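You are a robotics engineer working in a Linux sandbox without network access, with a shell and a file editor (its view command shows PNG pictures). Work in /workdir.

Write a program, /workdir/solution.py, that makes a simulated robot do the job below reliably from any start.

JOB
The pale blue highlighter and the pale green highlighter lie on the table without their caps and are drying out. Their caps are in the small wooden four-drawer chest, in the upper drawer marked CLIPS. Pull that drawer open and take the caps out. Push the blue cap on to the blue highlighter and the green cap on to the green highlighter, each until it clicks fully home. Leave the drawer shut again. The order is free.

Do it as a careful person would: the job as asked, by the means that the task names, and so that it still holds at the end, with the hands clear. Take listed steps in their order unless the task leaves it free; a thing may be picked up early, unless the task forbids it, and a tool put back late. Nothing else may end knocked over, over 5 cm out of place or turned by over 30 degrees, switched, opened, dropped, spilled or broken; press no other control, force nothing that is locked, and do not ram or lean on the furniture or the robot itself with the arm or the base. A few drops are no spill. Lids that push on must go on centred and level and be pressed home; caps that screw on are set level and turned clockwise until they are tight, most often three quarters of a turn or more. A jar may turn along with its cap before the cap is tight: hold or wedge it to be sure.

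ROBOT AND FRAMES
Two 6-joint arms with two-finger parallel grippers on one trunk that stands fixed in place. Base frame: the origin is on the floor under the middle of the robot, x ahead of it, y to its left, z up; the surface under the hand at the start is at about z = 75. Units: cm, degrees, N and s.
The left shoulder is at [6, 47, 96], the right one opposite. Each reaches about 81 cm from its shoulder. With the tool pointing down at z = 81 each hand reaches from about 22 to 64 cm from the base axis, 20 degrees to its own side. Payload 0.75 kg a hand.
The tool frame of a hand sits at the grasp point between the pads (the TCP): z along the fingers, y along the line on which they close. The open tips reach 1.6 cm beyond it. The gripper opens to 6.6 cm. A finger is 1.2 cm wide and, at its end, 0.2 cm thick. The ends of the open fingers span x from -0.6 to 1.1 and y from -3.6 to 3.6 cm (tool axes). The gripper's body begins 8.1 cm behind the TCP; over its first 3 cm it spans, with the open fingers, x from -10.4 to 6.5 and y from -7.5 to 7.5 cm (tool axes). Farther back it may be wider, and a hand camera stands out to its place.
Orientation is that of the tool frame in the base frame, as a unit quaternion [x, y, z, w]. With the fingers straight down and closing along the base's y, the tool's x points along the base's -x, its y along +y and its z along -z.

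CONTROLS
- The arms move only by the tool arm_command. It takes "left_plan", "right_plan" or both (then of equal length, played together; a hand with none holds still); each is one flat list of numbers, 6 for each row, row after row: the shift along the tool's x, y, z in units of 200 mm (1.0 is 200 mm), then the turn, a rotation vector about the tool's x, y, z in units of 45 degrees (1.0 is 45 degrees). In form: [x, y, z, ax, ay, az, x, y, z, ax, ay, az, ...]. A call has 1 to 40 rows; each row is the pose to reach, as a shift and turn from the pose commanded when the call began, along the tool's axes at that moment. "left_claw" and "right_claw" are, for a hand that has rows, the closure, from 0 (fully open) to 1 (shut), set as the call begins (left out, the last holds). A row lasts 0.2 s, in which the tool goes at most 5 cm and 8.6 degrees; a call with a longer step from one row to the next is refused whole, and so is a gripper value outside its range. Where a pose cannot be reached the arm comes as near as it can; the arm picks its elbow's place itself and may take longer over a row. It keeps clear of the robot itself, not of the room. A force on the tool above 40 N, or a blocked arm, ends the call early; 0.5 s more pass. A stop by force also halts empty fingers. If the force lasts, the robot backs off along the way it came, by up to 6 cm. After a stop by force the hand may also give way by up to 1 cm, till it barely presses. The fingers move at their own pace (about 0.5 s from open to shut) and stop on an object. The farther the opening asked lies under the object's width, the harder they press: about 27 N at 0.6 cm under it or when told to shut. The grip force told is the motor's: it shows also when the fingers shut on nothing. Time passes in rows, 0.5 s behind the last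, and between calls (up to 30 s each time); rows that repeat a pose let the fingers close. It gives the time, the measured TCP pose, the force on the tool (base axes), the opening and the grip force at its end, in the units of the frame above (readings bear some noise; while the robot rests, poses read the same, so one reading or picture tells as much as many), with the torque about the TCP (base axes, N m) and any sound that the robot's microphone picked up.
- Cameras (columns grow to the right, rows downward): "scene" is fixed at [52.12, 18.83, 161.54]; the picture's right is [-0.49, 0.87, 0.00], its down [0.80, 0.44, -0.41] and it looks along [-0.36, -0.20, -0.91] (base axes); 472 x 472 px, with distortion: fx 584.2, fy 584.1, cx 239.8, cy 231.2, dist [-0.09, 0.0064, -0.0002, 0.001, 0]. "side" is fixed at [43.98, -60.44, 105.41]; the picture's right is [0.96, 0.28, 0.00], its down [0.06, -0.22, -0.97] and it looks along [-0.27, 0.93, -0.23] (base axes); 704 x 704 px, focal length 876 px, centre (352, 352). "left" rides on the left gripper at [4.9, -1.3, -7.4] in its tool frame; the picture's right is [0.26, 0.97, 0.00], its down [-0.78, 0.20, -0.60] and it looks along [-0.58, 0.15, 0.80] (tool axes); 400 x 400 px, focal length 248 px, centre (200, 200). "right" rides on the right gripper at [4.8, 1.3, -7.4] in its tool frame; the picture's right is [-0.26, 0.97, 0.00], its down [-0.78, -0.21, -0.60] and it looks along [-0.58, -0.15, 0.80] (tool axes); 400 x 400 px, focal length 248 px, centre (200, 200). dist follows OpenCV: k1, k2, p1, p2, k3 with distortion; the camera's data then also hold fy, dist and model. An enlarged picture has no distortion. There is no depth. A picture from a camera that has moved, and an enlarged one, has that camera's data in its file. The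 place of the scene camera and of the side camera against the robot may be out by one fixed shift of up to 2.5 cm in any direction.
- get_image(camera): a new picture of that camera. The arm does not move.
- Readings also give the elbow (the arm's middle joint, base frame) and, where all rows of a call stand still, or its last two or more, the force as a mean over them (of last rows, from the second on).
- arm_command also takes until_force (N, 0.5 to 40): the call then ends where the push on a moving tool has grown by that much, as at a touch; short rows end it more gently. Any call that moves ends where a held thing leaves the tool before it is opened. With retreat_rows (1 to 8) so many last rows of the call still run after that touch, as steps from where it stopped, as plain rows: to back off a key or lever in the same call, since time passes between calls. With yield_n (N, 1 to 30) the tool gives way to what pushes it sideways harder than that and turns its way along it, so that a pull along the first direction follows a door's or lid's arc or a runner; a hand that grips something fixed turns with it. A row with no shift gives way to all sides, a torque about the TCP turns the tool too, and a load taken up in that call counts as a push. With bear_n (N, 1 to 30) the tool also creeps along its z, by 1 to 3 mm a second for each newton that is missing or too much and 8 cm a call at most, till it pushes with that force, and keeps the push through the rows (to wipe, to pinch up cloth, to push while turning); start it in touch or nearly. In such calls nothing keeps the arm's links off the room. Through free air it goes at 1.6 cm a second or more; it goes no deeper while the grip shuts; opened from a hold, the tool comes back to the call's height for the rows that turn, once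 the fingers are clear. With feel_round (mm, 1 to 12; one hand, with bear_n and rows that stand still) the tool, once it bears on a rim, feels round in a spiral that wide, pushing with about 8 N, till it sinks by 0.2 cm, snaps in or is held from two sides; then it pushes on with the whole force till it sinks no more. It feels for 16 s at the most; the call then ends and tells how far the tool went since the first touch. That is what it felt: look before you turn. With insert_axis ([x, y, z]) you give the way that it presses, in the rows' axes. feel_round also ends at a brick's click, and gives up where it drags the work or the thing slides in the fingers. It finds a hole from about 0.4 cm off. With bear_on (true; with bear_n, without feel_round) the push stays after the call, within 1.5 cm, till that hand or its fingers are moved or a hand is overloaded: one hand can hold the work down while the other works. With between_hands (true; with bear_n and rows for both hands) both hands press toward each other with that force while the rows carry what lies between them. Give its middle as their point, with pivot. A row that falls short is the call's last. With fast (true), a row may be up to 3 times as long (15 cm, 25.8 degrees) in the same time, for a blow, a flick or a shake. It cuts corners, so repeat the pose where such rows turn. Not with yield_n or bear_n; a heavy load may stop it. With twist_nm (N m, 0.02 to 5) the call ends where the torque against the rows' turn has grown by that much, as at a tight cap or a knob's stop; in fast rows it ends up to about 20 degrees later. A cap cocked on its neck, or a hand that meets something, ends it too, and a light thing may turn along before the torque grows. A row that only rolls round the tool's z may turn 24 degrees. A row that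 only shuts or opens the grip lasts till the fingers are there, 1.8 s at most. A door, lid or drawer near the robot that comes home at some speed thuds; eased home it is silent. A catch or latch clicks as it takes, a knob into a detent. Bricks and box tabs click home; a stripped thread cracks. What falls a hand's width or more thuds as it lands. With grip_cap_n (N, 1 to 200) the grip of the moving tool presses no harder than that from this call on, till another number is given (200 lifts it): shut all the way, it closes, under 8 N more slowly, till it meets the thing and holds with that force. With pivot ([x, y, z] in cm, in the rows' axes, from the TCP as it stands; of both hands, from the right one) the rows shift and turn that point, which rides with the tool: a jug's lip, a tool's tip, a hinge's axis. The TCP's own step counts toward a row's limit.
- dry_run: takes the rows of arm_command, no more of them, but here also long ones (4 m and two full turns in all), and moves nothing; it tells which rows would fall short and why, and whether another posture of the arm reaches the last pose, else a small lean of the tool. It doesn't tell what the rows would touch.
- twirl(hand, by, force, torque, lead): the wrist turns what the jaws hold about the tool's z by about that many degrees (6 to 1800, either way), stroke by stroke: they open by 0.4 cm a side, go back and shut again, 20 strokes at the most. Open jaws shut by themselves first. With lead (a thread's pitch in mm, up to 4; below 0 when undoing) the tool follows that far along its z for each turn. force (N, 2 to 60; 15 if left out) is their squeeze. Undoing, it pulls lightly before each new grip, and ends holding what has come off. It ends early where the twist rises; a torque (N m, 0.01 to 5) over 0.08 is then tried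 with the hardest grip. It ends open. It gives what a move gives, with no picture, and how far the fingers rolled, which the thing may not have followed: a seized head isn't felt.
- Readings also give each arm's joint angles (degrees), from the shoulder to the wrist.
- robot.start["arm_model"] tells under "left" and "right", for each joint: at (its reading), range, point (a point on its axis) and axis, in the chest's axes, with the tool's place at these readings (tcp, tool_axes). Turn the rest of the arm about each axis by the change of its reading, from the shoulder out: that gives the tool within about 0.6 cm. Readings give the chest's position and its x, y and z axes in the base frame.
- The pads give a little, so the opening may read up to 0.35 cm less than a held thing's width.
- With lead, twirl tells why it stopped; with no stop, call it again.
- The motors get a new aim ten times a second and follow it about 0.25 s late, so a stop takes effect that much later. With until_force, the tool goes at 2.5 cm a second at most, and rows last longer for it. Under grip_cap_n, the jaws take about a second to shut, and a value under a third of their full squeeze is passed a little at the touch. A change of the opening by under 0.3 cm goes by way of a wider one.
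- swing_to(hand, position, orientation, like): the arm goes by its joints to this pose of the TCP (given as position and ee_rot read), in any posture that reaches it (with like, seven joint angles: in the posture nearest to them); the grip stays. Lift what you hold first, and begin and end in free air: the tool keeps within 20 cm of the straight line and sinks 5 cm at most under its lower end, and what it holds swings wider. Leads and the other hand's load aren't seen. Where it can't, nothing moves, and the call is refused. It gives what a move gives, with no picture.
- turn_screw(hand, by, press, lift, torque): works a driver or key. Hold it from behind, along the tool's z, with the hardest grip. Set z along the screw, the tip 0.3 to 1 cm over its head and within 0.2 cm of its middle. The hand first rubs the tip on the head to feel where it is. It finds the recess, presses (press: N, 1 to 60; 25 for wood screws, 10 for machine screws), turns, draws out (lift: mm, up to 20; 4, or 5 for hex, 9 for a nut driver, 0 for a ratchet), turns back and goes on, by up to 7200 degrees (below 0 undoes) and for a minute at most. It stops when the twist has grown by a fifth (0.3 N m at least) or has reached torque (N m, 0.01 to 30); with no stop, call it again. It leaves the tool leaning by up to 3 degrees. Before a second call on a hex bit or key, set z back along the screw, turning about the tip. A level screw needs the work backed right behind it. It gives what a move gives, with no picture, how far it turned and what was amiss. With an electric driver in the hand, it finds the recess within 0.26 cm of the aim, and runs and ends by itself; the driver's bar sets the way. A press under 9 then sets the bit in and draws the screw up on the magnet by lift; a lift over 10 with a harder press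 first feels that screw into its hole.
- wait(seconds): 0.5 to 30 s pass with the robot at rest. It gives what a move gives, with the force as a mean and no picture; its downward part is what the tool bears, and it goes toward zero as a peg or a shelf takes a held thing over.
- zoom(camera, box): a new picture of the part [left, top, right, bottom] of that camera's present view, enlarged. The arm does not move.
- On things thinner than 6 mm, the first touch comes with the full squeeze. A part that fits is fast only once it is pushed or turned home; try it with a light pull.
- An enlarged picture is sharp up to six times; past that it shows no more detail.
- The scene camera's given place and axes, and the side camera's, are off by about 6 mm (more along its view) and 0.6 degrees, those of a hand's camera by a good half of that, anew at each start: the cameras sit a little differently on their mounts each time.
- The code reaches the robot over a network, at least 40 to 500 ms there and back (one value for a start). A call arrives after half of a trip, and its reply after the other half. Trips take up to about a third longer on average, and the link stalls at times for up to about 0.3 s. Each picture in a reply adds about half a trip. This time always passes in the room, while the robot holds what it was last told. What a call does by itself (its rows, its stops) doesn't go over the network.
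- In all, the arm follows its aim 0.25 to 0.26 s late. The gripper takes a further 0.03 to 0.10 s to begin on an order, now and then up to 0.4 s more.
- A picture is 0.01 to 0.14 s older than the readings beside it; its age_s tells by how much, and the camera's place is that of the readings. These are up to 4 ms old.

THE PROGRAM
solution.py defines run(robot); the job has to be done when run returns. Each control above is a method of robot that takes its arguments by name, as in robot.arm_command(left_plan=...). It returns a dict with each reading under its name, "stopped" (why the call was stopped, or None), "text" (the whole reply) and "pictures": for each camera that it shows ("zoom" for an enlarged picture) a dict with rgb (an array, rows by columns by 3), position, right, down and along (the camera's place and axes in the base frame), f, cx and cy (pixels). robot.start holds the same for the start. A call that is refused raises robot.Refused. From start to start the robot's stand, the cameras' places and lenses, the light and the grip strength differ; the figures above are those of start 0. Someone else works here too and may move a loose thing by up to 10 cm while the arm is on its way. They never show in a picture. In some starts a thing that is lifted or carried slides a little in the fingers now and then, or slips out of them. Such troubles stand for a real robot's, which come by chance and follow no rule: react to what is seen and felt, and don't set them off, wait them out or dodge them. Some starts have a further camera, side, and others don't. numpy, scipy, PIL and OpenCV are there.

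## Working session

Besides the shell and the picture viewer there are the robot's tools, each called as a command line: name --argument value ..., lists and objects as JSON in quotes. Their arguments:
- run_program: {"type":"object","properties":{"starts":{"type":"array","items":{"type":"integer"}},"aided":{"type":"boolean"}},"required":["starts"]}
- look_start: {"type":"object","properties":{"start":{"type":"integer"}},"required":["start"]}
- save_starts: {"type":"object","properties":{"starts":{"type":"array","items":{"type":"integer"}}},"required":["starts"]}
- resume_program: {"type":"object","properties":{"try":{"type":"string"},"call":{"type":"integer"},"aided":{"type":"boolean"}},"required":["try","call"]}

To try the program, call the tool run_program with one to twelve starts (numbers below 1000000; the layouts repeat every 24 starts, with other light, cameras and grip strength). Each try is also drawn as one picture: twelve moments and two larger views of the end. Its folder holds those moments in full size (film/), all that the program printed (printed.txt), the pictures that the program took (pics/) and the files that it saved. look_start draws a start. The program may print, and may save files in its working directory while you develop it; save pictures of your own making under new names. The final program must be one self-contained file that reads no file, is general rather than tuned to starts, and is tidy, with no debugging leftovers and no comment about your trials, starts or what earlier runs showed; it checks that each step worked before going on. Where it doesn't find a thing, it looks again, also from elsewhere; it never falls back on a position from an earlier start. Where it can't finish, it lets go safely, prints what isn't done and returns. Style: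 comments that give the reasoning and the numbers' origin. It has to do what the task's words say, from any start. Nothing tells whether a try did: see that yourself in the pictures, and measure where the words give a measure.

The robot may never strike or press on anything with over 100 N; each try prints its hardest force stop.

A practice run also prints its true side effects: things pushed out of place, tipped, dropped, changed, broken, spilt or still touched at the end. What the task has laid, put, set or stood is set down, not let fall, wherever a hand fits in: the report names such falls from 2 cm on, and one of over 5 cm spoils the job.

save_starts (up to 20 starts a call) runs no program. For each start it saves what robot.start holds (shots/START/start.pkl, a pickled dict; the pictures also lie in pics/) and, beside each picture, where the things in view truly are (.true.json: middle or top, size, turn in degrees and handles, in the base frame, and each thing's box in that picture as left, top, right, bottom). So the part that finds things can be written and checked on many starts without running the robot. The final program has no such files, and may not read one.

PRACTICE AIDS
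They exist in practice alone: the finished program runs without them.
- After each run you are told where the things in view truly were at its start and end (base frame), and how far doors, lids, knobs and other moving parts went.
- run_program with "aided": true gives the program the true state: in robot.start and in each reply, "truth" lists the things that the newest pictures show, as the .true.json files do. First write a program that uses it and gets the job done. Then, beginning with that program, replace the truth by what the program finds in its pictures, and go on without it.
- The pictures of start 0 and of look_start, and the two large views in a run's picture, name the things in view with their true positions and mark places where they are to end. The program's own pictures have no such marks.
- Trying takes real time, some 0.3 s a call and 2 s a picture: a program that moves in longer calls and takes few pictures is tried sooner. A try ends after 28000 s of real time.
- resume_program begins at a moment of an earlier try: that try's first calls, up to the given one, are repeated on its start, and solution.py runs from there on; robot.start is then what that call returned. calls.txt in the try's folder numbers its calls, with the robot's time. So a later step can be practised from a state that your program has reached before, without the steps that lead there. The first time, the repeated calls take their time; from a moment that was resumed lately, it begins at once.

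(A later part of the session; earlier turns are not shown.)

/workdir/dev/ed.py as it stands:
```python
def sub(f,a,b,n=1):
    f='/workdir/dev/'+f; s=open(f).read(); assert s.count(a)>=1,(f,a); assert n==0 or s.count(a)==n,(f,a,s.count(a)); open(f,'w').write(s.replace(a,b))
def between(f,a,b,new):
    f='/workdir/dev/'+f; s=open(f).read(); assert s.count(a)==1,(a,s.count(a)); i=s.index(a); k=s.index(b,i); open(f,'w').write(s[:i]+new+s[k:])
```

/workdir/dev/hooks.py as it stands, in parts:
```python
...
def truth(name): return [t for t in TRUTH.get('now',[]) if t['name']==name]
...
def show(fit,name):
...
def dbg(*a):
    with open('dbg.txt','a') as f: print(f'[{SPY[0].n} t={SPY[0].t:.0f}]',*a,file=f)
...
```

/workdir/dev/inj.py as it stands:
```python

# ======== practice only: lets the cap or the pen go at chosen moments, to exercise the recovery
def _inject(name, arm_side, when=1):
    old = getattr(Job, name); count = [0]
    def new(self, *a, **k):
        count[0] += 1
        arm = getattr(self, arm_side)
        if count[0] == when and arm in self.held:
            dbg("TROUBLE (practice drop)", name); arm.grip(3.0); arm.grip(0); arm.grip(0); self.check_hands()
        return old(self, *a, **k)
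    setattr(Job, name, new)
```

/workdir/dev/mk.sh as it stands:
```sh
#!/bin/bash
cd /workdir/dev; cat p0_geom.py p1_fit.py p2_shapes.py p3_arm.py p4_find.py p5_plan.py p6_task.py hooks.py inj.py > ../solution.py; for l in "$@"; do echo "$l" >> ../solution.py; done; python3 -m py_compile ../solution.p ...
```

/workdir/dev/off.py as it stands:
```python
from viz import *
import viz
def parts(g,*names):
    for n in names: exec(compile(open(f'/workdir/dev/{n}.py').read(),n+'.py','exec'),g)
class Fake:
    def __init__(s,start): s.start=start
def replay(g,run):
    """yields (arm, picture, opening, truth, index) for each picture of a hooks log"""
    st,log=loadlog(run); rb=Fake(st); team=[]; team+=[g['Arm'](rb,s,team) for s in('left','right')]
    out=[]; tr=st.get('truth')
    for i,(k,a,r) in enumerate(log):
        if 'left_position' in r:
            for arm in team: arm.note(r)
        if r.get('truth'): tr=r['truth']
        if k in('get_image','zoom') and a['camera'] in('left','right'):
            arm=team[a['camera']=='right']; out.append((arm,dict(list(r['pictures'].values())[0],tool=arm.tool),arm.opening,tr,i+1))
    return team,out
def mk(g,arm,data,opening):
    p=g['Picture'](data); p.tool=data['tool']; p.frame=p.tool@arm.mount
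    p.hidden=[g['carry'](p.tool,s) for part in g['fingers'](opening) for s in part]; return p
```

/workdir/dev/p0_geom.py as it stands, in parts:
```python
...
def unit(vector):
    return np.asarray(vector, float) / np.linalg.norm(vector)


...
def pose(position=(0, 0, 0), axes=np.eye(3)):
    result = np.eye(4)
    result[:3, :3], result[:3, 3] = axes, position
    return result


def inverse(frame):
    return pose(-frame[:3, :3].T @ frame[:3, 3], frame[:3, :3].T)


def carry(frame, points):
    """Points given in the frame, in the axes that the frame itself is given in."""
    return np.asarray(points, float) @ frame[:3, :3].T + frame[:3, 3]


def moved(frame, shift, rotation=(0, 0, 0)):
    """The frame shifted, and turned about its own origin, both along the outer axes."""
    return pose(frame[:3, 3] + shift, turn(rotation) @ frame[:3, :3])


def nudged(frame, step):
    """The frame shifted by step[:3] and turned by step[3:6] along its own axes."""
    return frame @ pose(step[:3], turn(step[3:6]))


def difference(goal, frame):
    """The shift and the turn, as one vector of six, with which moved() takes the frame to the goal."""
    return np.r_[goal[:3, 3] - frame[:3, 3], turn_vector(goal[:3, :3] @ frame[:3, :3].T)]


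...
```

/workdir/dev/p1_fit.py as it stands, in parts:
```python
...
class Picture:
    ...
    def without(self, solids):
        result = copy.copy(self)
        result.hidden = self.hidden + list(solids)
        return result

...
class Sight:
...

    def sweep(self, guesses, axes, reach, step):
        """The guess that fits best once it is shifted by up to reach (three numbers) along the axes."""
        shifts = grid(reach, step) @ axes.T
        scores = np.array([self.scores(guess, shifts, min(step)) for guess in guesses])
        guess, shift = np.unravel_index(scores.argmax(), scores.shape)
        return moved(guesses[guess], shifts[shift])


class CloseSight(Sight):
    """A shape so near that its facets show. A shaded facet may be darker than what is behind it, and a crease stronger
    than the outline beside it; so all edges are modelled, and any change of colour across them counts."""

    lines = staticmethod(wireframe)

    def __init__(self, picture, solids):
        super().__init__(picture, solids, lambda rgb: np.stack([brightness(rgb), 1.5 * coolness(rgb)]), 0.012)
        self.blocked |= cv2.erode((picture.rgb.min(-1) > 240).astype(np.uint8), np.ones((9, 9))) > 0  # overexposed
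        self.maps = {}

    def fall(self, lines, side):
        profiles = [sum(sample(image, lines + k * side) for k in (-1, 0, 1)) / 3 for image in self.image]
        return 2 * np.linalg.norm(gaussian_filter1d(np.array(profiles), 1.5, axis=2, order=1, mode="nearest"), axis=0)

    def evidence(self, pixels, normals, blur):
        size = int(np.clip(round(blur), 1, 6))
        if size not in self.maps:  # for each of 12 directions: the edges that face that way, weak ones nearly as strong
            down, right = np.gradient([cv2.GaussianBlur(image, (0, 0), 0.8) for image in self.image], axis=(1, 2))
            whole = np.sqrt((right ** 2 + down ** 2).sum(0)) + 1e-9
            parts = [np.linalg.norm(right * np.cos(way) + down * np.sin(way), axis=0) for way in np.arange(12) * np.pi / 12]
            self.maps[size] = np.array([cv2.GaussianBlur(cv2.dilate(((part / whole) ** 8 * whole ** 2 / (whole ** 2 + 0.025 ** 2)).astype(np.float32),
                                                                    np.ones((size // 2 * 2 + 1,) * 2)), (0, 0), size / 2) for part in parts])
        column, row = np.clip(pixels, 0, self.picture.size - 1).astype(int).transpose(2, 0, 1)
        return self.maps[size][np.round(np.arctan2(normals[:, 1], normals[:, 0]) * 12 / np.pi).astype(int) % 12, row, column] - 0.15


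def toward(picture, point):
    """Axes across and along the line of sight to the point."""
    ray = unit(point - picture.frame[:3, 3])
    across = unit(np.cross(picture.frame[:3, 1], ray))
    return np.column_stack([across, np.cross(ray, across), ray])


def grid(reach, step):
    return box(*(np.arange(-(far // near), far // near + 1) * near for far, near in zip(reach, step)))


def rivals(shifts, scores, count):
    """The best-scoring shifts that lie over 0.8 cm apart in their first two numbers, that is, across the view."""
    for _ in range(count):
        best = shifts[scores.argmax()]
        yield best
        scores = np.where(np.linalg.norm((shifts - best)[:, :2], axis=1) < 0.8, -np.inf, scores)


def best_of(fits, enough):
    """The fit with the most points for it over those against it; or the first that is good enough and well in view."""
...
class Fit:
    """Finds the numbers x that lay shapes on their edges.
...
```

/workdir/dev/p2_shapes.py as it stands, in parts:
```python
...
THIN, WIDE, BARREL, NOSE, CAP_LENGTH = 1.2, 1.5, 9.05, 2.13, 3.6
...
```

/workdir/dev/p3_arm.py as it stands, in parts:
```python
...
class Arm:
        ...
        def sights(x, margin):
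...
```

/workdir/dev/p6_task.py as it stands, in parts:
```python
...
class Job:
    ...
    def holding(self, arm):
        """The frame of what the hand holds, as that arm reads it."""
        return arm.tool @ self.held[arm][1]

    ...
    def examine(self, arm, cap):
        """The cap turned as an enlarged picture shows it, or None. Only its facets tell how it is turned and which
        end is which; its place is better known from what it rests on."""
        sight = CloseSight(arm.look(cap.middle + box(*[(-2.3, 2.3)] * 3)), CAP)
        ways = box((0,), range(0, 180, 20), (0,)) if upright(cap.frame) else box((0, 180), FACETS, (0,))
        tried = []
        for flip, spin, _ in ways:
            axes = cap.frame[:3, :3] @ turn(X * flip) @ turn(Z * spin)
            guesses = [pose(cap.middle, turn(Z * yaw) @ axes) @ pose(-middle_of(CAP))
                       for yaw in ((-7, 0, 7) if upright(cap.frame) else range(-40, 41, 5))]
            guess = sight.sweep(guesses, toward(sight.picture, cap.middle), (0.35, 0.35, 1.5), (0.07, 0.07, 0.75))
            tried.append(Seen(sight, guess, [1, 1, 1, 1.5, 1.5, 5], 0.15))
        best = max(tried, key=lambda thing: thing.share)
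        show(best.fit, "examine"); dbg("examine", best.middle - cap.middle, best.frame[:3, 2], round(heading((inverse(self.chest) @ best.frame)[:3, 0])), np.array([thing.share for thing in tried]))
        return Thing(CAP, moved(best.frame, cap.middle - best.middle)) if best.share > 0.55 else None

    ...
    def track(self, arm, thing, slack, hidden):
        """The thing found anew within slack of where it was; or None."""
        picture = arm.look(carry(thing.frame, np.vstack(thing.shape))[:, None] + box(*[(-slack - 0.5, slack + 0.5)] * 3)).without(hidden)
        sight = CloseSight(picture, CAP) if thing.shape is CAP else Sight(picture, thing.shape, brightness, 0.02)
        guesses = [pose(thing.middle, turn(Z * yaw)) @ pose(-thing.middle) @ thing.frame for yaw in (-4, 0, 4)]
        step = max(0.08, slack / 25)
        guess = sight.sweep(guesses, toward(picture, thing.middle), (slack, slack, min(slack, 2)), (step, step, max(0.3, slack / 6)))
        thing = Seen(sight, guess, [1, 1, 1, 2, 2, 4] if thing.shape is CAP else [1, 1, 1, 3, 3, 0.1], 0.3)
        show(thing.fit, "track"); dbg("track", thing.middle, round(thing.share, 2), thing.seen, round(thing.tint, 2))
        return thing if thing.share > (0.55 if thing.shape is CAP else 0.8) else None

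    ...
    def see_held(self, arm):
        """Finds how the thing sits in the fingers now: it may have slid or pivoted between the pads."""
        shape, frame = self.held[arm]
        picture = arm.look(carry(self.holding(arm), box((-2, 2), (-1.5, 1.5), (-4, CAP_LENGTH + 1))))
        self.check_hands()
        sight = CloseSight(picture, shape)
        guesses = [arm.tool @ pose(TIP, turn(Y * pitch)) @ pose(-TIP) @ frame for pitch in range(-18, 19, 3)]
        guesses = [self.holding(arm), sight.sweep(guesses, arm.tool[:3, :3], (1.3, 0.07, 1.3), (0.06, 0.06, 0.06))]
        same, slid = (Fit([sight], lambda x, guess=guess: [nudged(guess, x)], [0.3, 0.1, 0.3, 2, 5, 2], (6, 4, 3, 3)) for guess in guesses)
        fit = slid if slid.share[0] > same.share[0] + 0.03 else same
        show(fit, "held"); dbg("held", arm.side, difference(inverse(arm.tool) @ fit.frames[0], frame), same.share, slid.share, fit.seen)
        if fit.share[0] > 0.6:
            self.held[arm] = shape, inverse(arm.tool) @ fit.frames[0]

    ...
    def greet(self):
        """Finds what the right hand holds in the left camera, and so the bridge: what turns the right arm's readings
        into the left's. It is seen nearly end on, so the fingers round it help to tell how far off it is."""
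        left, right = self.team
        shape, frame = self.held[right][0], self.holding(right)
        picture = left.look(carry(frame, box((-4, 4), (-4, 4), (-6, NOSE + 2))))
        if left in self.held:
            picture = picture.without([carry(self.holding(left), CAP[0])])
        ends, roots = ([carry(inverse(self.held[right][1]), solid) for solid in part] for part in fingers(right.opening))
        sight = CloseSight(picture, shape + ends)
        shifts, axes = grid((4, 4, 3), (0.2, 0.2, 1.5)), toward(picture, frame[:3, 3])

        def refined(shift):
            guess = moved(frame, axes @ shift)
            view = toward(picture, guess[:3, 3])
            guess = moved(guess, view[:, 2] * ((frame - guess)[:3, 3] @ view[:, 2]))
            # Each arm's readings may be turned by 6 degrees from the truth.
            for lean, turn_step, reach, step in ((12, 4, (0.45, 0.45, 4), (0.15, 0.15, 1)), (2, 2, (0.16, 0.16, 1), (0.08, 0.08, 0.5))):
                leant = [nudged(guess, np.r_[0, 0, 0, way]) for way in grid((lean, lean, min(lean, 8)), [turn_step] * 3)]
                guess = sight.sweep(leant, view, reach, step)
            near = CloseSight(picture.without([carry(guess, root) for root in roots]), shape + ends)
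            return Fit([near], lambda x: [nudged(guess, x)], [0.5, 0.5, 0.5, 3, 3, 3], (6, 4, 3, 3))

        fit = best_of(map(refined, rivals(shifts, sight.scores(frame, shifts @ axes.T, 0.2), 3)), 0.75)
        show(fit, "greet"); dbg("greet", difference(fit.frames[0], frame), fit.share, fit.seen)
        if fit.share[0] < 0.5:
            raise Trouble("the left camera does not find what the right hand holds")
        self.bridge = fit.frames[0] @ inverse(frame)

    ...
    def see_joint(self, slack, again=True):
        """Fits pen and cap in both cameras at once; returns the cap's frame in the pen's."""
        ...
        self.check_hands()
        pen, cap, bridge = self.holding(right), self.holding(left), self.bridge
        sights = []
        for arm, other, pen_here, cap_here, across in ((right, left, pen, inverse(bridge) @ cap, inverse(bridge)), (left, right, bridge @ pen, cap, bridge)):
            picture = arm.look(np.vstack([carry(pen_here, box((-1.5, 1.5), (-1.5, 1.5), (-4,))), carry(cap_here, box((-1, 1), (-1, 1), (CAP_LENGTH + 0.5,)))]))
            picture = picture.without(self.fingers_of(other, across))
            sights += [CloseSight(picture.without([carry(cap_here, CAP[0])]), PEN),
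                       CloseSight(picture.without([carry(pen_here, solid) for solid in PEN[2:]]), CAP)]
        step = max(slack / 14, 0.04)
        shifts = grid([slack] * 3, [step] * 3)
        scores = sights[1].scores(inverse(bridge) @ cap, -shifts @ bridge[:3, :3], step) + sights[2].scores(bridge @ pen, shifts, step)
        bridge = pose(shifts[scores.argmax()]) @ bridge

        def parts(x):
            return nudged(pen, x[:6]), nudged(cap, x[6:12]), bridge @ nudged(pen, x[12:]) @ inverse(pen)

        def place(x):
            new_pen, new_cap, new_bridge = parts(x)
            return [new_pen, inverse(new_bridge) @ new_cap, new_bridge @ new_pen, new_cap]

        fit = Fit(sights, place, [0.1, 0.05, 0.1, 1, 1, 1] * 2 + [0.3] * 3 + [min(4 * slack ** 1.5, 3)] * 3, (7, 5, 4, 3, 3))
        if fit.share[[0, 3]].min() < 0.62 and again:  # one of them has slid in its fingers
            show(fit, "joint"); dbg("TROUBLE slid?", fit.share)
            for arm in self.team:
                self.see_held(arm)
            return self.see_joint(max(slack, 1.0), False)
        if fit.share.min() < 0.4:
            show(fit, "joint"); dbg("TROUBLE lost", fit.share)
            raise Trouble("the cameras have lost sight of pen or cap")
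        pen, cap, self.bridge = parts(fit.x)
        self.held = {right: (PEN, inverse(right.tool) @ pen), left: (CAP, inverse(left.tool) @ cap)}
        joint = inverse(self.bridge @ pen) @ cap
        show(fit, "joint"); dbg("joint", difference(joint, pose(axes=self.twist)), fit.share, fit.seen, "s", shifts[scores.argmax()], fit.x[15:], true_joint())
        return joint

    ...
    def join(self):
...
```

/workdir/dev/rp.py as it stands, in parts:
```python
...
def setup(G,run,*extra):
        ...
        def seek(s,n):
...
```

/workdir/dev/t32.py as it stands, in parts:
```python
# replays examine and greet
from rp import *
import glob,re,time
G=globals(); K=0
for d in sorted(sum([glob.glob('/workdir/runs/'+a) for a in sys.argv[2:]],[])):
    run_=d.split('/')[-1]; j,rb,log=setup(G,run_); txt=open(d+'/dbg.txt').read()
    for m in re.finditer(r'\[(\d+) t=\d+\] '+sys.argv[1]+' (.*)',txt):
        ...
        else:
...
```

```bash
cd /workdir/dev && python3 - <<'EOF'
from ed import *
between('p1_fit.py','    def sweep(self, guesses','class CloseSight','''    def sweep(self, guesses, axes, reach, step):
        """The guesses, best first, each shifted along the axes by up to reach (three numbers) to where it fits best."""
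        shifts = grid(reach, step) @ axes.T
        scores = np.array([self.scores(guess, shifts, min(step)) for guess in guesses])
        return [moved(guesses[k], shifts[scores[k].argmax()]) for k in np.argsort(-scores.max(1))]


''')
sub('p6_task.py','(0.35, 0.35, 1.5), (0.07, 0.07, 0.75))','(0.35, 0.35, 1.5), (0.07, 0.07, 0.75))[0]')
sub('p6_task.py','(step, step, max(0.3, slack / 6)))','(step, step, max(0.3, slack / 6)))[0]')
sub('p6_task.py','(1.3, 0.07, 1.3), (0.06, 0.06, 0.06))]','(1.3, 0.07, 1.3), (0.06, 0.06, 0.06))[0]]')
between('p6_task.py','        def refined(shift):','        show(fit, "greet")','''        def leant(guess, reach, step):
            return [nudged(guess, np.r_[0, 0, 0, lean]) for lean in grid(reach, [step] * 3)]

        def fits():
            for shift in rivals(shifts, sight.scores(frame, shifts @ axes.T, 0.2), 3):
                place = moved(frame, axes @ shift)
                view = toward(picture, place[:3, 3])
                place = moved(place, view[:, 2] * ((frame - place)[:3, 3] @ view[:, 2]))
                # Each arm's readings may be turned by 6 degrees from the truth.
                for rough in sight.sweep(leant(place, (12, 12, 8), 4), view, (0.45, 0.45, 4), (0.11, 0.11, 1))[:4]:
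                    guess = sight.sweep(leant(rough, (2, 2, 2), 2), view, (0.16, 0.16, 1), (0.08, 0.08, 0.5))[0]
                    near = CloseSight(picture.without([carry(guess, root) for root in roots]), shape + ends)
                    yield Fit([near], lambda x, guess=guess: [nudged(guess, x)], [0.5, 0.5, 0.5, 3, 3, 3], (6, 4, 3, 3))

        fit = best_of(fits(), 0.72)
''')
EOF
rm -f /tmp/k/*; timeout 570 python3 t32.py greet '025_*' '024_*' 2>&1 | cut -c1-170 | paste - - - | sed 's/  */ /g'
```

```text
024_start1 OLD [-0.65 -0.97 -3.25 3.51 5.03 1.79] [0.59] [380]	90 greet [-0.64 -0.63 -2.4 -3.05 7. 3.14] [0.7] [477]	 16.6 s
024_start12 OLD [ 0.7 0.08 -0.38 2.74 -1.57 -0.22] [0.72] [348]	90 greet [ 0.67 0.22 -0.09 1.15 -1.86 0.26] [0.73] [363]	 4.2 s
024_start12 OLD [-0.14 0.06 -0.85 0.93 0.63 1.48] [0.75] [408]	199 greet [-0.15 0.17 -0.6 2.22 1.03 1.49] [0.8] [405]	 5.3 s
024_start5 OLD [ 0.99 -0.43 -2.33 2.44 -0.72 -6.65] [0.79] [397]	90 greet [ 0.99 -0.43 -2.33 2.76 -0.79 -6.71] [0.8] [406]	 5.1 s
024_start5 OLD [ 2.41 -0.86 -3.46 6.83 -0.26 -6.82] [0.52] [297]	199 greet [ 0.92 -0.09 -2.49 3.34 -0.46 -7.03] [0.82] [319]	 9.4 s
024_start5 OLD [ 0.65 -0.3 -2.37 2.24 -0.33 -7.09] [0.8] [373]	215 greet [ 0.65 -0.28 -2.33 2.73 -0.5 -7.18] [0.8] [374]	 5.1 s
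024_start8 OLD [-0.71 -1.17 -0.9 -1.88 0.48 3.66] [0.62] [446]	90 greet [-0.68 -0.86 -0.29 -6.87 -0.11 5.01] [0.76] [437]	 5.5 s
024_start8 OLD [-0.43 -1.18 -0.68 -5.38 0.36 4.17] [0.75] [432]	221 greet [-0.41 -0.98 -0.33 -6.15 0.13 4.56] [0.8] [442]	 6.2 s
024_start9 OLD [ 0.7 0.28 0.7 -1.72 4.65 2.47] [0.78] [426]	91 greet [ 0.71 0.29 0.71 -1.94 4.63 2.4 ] [0.78] [426]	 4.7 s
024_start9 OLD [ 0.68 0.01 -0.05 2.08 3.51 1.95] [0.72] [372]	206 greet [ 0.7 0.37 0.72 -1.03 4.51 2.18] [0.81] [423]	 5.0 s
025_start1 OLD [-0.72 -0.69 -2.23 -3.9 6.68 2.76] [0.72] [389]	87 greet [-0.71 -0.59 -1.97 -3.21 6.81 2.96] [0.74] [400]	 4.9 s
025_start1 OLD [-0.59 -0.27 -0.92 2.35 6.6 1.77] [0.82] [331]	225 greet [-0.57 -0.19 -0.76 -2.48 6.55 2.04] [0.85] [377]	 4.7 s
025_start13 OLD [-2.78 1. -0.55 0.14 0.2 6.09] [0.71] [397]	114 greet [-2.81 0.98 -0.66 -0.43 0.1 6.3 ] [0.71] [405]	 17.2 s
025_start13 OLD [-2.74 0.55 -1.48 -1.74 -0.7 6.31] [0.67] [295]	272 greet [-2.39 0.72 -0.44 4.9 8. 0.79] [0.65] [344]	 13.8 s
025_start14 OLD [-0.39 -0.22 0.71 0.58 4.5 2.68] [0.8] [368]	90 greet [-0.5 -0.64 -0.57 -7.04 4.1 3.36] [0.73] [340]	 4.4 s
025_start14 OLD [-0.83 -0.47 -0.06 -2.98 3.72 2.74] [0.81] [462]	201 greet [-0.8 -0.29 0.33 -4.61 4. 3.18] [0.85] [464]	 4.6 s
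025_start15 OLD [ 1.03 -0.6 -0.92 1.38 2.47 1.01] [0.65] [425]	88 greet [ 1.1 -0.63 -1.27 -6.41 6.15 -1.34] [0.7] [439]	 14.2 s
025_start15 OLD [ 1.42 -0.73 -1.66 -0.18 8.1 -2.22] [0.7] [363]	108 greet [ 1.35 -0.41 -1.08 -4.04 9.28 -2.35] [0.72] [402]	 9.6 s
025_start15 OLD [ 1.24 -0.57 -1.14 -0.6 8.42 -1.34] [0.83] [383]	247 greet [ 1.23 -0.47 -0.93 -1.72 8.96 -1.41] [0.83] [394]	 4.8 s
025_start16 OLD [ 0.44 0.2 -0.15 4.8 -1.46 -6.53] [0.65] [431]	93 greet [ 0.31 -0.3 -1.79 1.66 -6.29 -4.07] [0.78] [366]	 4.5 s
025_start16 OLD [ 0.44 -0.5 -2.41 2.64 -6.22 -3.69] [0.71] [377]	227 greet [ 0.44 -0.43 -2.23 2.7 -6.33 -3.64] [0.74] [376]	 4.9 s
025_start17 OLD [ 1.53 -0.4 -0.69 -1.34 3.5 1.03] [0.77] [380]	105 greet [ 1.52 -0.45 -0.76 -1.39 3.83 1.44] [0.76] [352]	 3.8 s
025_start17 OLD [ 1.8 -0.51 -0.67 -0.79 3.72 1.93] [0.73] [414]	205 greet [ 1.82 -0.57 -0.79 -0.96 3.5 1.67] [0.74] [424]	 4.6 s
```

```bash
cd /workdir/dev && cat > t33.py <<'EOF'
# replays the first joint view after each greet, with the bridge turned
from rp import *
import glob,re,time
G=globals(); K=0; rng=np.random.default_rng(0); bad=0; N=0
for d in sorted(sum([glob.glob('/workdir/runs/'+a) for a in sys.argv[2:]],[])):
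    run_=d.split('/')[-1]; j,rb,log=setup(G,run_); txt=open(d+'/dbg.txt').read(); G['dbg']=lambda *a:None; G['show']=lambda f,n:G.update(LAST=f)
    for m in re.finditer(r'\[(\d+) t=\d+\] greet.*\n(?:.*\n)*?\[(\d+) t=\d+\] (joint|TROUBLE)(.*)',txt):
        if m.group(3)!='joint': continue
        n=int(m.group(2)); out=[]; t=time.time()
        for k in range(3):
            rb.seek(n-1); j.left.still=j.right.still=True
            if k:
                at=j.holding(j.right); j.bridge=j.bridge@nudged(at,np.r_[rng.normal(0,.3,3),unit(rng.normal(size=3))*float(sys.argv[1])])@inverse(at)
            try:
                q=j.see_joint(1.7,False); v=difference(q,pose(axes=j.twist))
                if k==0: ref=v; out.append(f'{v} {LAST.share}')
                else:
                    e=v-ref; out.append(f'| {np.linalg.norm(e[:3]):.2f} {np.linalg.norm(e[3:]):.1f} {LAST.share[[1,2]]}'); N+=1; bad+=np.linalg.norm(e[:3])>0.4 or np.linalg.norm(e[3:])>4
            except Trouble as e: out.append('| LOST'); bad+=1; N+=1
        print(run_,n,' '.join(' '.join(out).split()),round((time.time()-t)/3,1),'s')
print(bad,'of',N)
EOF
timeout 570 python3 t33.py 7 '025_*' 2>&1 | cut -c1-200
```

```text
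025_start1 91 [ 2.1 0.47 3.15 -0.1 -1.55 -0.06] [0.88 0.99 0.87 0.88] | 0.07 2.0 [0.95 0.83] | 0.35 8.1 [0.4 0.46] 0.6 s
025_start13 118 [ 0.74 0.18 4.01 0.7 -1.29 -1.38] [0.87 0.98 0.68 0.87] | 0.68 10.1 [0.48 0.48] | LOST 0.7 s
025_start13 276 [ 1.66 0.46 3.34 2.02 -1.08 -1.24] [0.9 0.78 0.75 0.84] | LOST | 0.31 6.0 [0.62 0.46] 0.6 s
025_start14 94 [ 0.84 0.41 3.66 1. -4.73 0.83] [0.82 0.87 0.85 0.82] | 2.04 9.3 [0.52 0.43] | 0.03 1.3 [0.9 0.83] 0.6 s
025_start14 205 [ 1.45 0.77 3.28 0.7 -2.12 -1.43] [0.93 0.86 0.88 0.83] | LOST | 0.57 10.7 [0.51 0.56] 0.6 s
025_start15 92 [ 1.96 0.55 3.28 -1.35 -0.89 -1.19] [0.88 0.61 0.56 0.79] | 2.94 7.1 [0.62 0.44] | LOST 0.7 s
025_start15 112 [ 3.2 -0.24 2.32 -0.04 -1.89 0.29] [0.89 0.78 0.87 0.84] | LOST | 0.03 1.4 [0.72 0.76] 0.6 s
025_start15 251 [ 2.06 -0.06 3.14 -0.34 -0.5 0.31] [0.9 0.69 0.88 0.77] | 0.01 0.4 [0.73 0.86] | LOST 0.6 s
025_start16 97 [ 1.08 -0.45 4.32 -1.4 1.44 -0.98] [0.87 0.51 0.54 0.8 ] | LOST | 0.67 8.0 [0.42 0.61] 0.8 s
025_start16 231 [ 2.61 -0.57 2.86 -0.92 0.4 -0.32] [0.89 0.72 0.77 0.72] | 0.03 0.9 [0.68 0.84] | 0.42 2.4 [0.86 0.82] 0.6 s
025_start17 109 [ 2.18 0. 3.13 -0.31 3.61 -0.08] [0.87 0.74 0.71 0.72] | 0.19 7.2 [0.56 0.53] | 1.33 5.0 [0.49 0.53] 0.7 s
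025_start17 209 [ 2.44 -0.3 2.73 0.3 3.72 2.18] [0.83 0.71 0.86 0.77] | 0.13 4.5 [0.69 0.66] | 0.30 5.3 [0.64 0.58] 0.7 s
19 of 24
```

```bash
cd /workdir/dev && python3 - <<'EOF'
from ed import *
between('p6_task.py','        step = max(slack / 14, 0.04)','        if fit.share[[0, 3]].min() < 0.62','''        nib = pen @ pose(Z * NOSE)

        def sweep(rough, lean, reach, step):
            """Bridges near the rough one, best first, turned about the nib and shifted."""
            shifts = grid([reach] * 3, [step] * 3)
            tried = [rough @ guess @ inverse(nib) for guess in leant(nib, [lean] * 3, lean or 1)]
            scores = np.array([sights[1].scores(inverse(one) @ cap, -shifts @ one[:3, :3], step) + sights[2].scores(one @ pen, shifts, step)
                               for one in tried])
            return [pose(shifts[scores[k].argmax()]) @ tried[k] for k in np.argsort(-scores.max(1))]

        def fitted(start):
            def place(x):
                new_pen, new_cap, new_bridge = nudged(pen, x[:6]), nudged(cap, x[6:12]), start @ nudged(pen, x[12:]) @ inverse(pen)
                return [new_pen, inverse(new_bridge) @ new_cap, new_bridge @ new_pen, new_cap]

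            return Fit(sights, place, [0.1, 0.05, 0.1, 1, 1, 1] * 2 + [0.3] * 3 + [min(4 * slack ** 1.5, 3)] * 3, (7, 5, 4, 3, 3))

        def fits():
            yield fitted(sweep(bridge, 0, slack, max(slack / 14, 0.04))[0])
            for rough in sweep(bridge, 6, slack, 0.17)[:4] if slack > 0.9 else ():  # seen end on, the pen told little of its lean
                yield fitted(sweep(rough, 2.5, 0.25, 0.08)[0])

        fit = best_of(fits(), 0.8)
''')
sub('p6_task.py','''        pen, cap, self.bridge = parts(fit.x)
''','''        pen, _, pen_from_left, cap = fit.frames
        self.bridge = pen_from_left @ inverse(pen)
''')
sub('p6_task.py','''        joint = inverse(self.bridge @ pen) @ cap
''','''        joint = inverse(pen_from_left) @ cap
''')
sub('p6_task.py',' "s", shifts[scores.argmax()], fit.x[15:],',' "s", difference(self.bridge @ pen, bridge @ pen),')
sub('p6_task.py','''        def leant(guess, reach, step):
            return [nudged(guess, np.r_[0, 0, 0, lean]) for lean in grid(reach, [step] * 3)]

''','')
sub('p1_fit.py','''def rivals(shifts''','''def leant(frame, reach, step):
    """The frame turned about its own axes in all ways, by up to reach (three numbers)."""
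    return [nudged(frame, np.r_[0, 0, 0, lean]) for lean in grid(reach, [step] * 3)]


def rivals(shifts''')
EOF
timeout 570 python3 t33.py 7 '025_*' 2>&1 | cut -c1-200
```

```text
025_start1 91 [ 2.1 0.47 3.15 -0.1 -1.55 -0.06] [0.88 0.99 0.87 0.88] | 0.07 2.0 [0.95 0.83] | 0.02 0.6 [0.99 0.88] 2.3 s
025_start13 118 [ 0.74 0.18 4.01 0.7 -1.29 -1.38] [0.87 0.98 0.68 0.87] | 0.02 0.3 [0.95 0.66] | 0.78 9.3 [0.47 0.71] 4.3 s
025_start13 276 [ 1.66 0.46 3.34 2.02 -1.08 -1.24] [0.9 0.78 0.75 0.84] | 0.03 1.9 [0.72 0.71] | 0.02 0.2 [0.77 0.71] 4.0 s
025_start14 94 [ 0.84 0.41 3.66 1. -4.73 0.83] [0.82 0.87 0.85 0.82] | 0.11 2.4 [0.74 0.8 ] | 0.03 1.3 [0.9 0.83] 2.2 s
025_start14 205 [ 1.45 0.77 3.28 0.7 -2.12 -1.43] [0.93 0.86 0.88 0.83] | 0.74 9.3 [0.6 0.73] | 0.02 0.3 [0.85 0.92] 3.8 s
025_start15 92 [ 1.95 0.49 3.23 -6.33 -1.31 -2.59] [0.87 0.75 0.88 0.78] | 0.01 0.5 [0.7 0.91] | 2.91 23.1 [0.62 0.6 ] 6.2 s
025_start15 112 [ 3.2 -0.24 2.32 -0.04 -1.89 0.29] [0.89 0.78 0.87 0.84] | 0.12 5.0 [0.76 0.77] | 0.03 1.4 [0.72 0.76] 2.3 s
025_start15 251 [ 2.06 -0.06 3.14 -0.34 -0.5 0.31] [0.9 0.69 0.88 0.77] | 0.01 0.4 [0.73 0.86] | 0.01 0.3 [0.71 0.85] 2.5 s
025_start16 97 [ 1.08 -0.45 4.32 -1.4 1.44 -0.98] [0.87 0.51 0.54 0.8 ] | 0.58 8.1 [0.51 0.61] | 0.67 8.0 [0.42 0.61] 6.3 s
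025_start16 231 [ 2.4 -0.55 3.26 -0.71 -1.41 0.91] [0.89 0.78 0.79 0.73] | 0.44 2.0 [0.68 0.84] | 0.03 1.2 [0.86 0.82] 2.3 s
025_start17 109 [2.21 0.01 3.14 0.95 4.45 0.9 ] [0.88 0.67 0.86 0.71] | 0.01 0.4 [0.72 0.89] | 0.20 4.7 [0.68 0.82] 5.8 s
025_start17 209 [ 2.44 -0.3 2.73 0.3 3.72 2.18] [0.83 0.71 0.86 0.77] | 0.03 0.9 [0.8 0.86] | 0.04 0.9 [0.9 0.79] 4.1 s
8 of 24
```

```bash
cd /workdir/dev && python3 - <<'EOF'
from ed import *
sub('p6_task.py','''[:4] if slack > 0.9 else ():  # seen end on, the pen told little of its lean''','''[:6]:  # seen end on, the pen has told little of how it leans''')
EOF
cat > t34.py <<'EOF'
# replays all joint views
from rp import *
import glob,re,time
G=globals(); K=0; N=0; T=0
for d in sorted(sum([glob.glob('/workdir/runs/'+a) for a in sys.argv[1:]],[])):
    run_=d.split('/')[-1]; j,rb,log=setup(G,run_); txt=open(d+'/dbg.txt').read(); G['dbg']=lambda *a:None; G['show']=lambda f,n:G.update(LAST=f)
    for m in re.finditer(r'\[(\d+) t=\d+\] joint \[(.*?)\] \[(.*?)\](.*)',txt):
        n=int(m.group(1)); old=np.array(m.group(2).split(),float); sh=np.array(m.group(3).split(),float); t=time.time()
        rb.seek(n-1); j.left.still=j.right.still=True
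        try: v=difference(j.see_joint(1.7 if np.hypot(*old[:2])>0.8 else 0.6,False),pose(axes=j.twist)); e=v-old
        except Trouble: e=np.ones(6)*9; v=e
        N+=1; T+=time.time()-t
        if np.linalg.norm(e[:3])>0.08 or np.linalg.norm(e[3:])>2: print(run_,n,old,sh,'->',v,LAST.share,m.group(4).split('TRUE')[-1][-45:])
print(N,T/N)
EOF
timeout 570 python3 t34.py '025_*' 2>&1 | sed 's/  */ /g' | cut -c1-220
```

```text
025_start1 237 [ 0.99 0.05 3.03 -0.03 0.71 -0.31] [0.8 0.91 0.71 0.75] -> [ 0.82 0.05 2.99 0.2 -2.82 -0.39] [0.84 0.88 0.77 0.74] [ 0.75 -0.15 3.03] -90/57 88/60
025_start1 251 [-0.1 -0.24 2.08 -0.23 0.6 -0.65] [0.76 0.9 0.73 0.73] -> [-0.25 -0.25 2.06 -0.28 -2.75 -0.72] [0.77 0.91 0.88 0.81] [-0.37 -0.45 2.13] -90/57 88/58
025_start15 92 [ 1.96 0.55 3.28 -1.35 -0.89 -1.19] [0.88 0.61 0.56 0.79] -> [ 1.95 0.49 3.23 -6.33 -1.31 -2.59] [0.87 0.75 0.88 0.78] [1.83 0.08 3.36] -92/54 80/53
025_start16 97 [ 1.08 -0.45 4.32 -1.4 1.44 -0.98] [0.87 0.51 0.54 0.8 ] -> [ 1.41 1.16 1.37 -2.7 3.34 9.11] [0.88 0.47 0.51 0.8 ] [ 0.73 -0.75 4.94] -92/55 90/53
025_start16 101 [-0.01 -0.32 3.64 0.21 -1.73 0.55] [0.85 0.67 0.47 0.77] -> [-0. -0.29 3.58 6.17 -2.99 1.62] [0.87 0.72 0.8 0.75] [-0.03 -0.22 3.64] -92/55 91/52
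025_start16 105 [ 0.23 -0.1 2.51 0.21 -0.61 0.21] [0.89 0.55 0.41 0.79] -> [0.41 0. 2.51 4.69 2.35 3.14] [0.9 0.82 0.71 0.8 ] [ 0.19 -0.05 2.6 ] -92/55 91/53
025_start16 109 [ 0.29 0.11 2.41 0.28 -1.08 0.71] [0.89 0.53 0.44 0.79] -> [ 0.29 0.15 2.38 5.8 -1.62 -0.15] [0.88 0.82 0.77 0.75] [0.27 0.15 2.54] -92/55 91/53
025_start16 113 [ 0.12 -0.13 2.5 -0.06 -1.63 0.29] [0.89 0.53 0.43 0.8 ] -> [ 0.18 -0.07 2.47 5.36 0.99 -0.07] [0.89 0.77 0.75 0.77] [ 0.16 -0.02 2.6 ] -92/55 90/54
025_start16 117 [ 0.05 -0.1 2.56 0.03 -0.81 0.51] [0.89 0.52 0.46 0.78] -> [ 0.16 -0.03 2.56 4.54 2.57 4.73] [0.9 0.66 0.77 0.79] [ 0.01 -0.03 2.66] -92/55 90/56
025_start16 123 [-0.29 -0.16 1.97 -0.55 -0.32 0.39] [0.87 0.54 0.47 0.78] -> [-0.22 -0.11 1.99 4.93 0.46 -1.22] [0.88 0.82 0.75 0.8 ] [-0.14 0.06 2.13] -93/55 89/57
025_start16 127 [ 0. 0.07 2.97 0.19 -0.26 0.21] [0.86 0.59 0.45 0.8 ] -> [0.21 0.13 3.1 4.65 5.97 1.79] [0.88 0.71 0.79 0.78] [0.04 0.33 3.09] -93/55 88/57
025_start16 131 [0.3 0.22 2.11 0.95 0.43 0.49] [0.89 0.57 0.46 0.77] -> [0.33 0.27 2.12 5.14 2.05 2.58] [0.88 0.69 0.8 0.79] [0.35 0.4 2.14] -93/55 88/57
025_start16 135 [-0.01 -0.08 2.31 0.24 0.43 0.57] [0.88 0.63 0.42 0.79] -> [ 0.15 -0.02 2.33 3.94 5.82 2.3 ] [0.89 0.69 0.78 0.79] [0. 0.24 2.51] -93/55 87/57
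025_start16 141 [-0.03 0.04 1.32 -0.91 0.27 0.82] [0.86 0.52 0.45 0.78] -> [0.17 0.13 1.29 3.08 7.01 1.68] [0.87 0.68 0.75 0.81] [-0.03 0.31 1.43] -93/55 86/57
025_start16 145 [ 0.01 0.01 0.47 -0.12 0.14 0.66] [0.87 0.47 0.46 0.74] -> [-0.03 0.11 0.58 4.44 3.76 1.67] [0.87 0.71 0.72 0.83] [-0.07 0.28 0.63] -93/55 86/56
025_start16 149 [ 0.04 -0.06 0.13 -0.14 -0.52 -0.27] [0.91 0.46 0.58 0.84] -> [-0.07 0.05 0.28 4.54 5.02 -0.99] [0.92 0.74 0.69 0.85] [-0.01 0.22 0.35] -93/55 84/56
025_start16 157 [ 0.02 -0.06 -0.02 0.34 0.28 -0.35] [0.89 0.51 0.49 0.68] -> [ 0.01 0.01 -0.06 2.84 -0.01 0.32] [0.89 0.8 0.61 0.74] [0.04 0.18 0.08] -92/55 83/56
025_start16 231 [ 2.61 -0.57 2.86 -0.92 0.4 -0.32] [0.89 0.72 0.77 0.72] -> [ 2.4 -0.55 3.26 -0.71 -1.41 0.91] [0.89 0.78 0.79 0.73] [ 2.41 -0.36 3.29] -91/54 89/53
115 1.2157349980395773
```

```bash
cd /workdir/dev && ./mk.sh
```

```text
1750 ../solution.py
```

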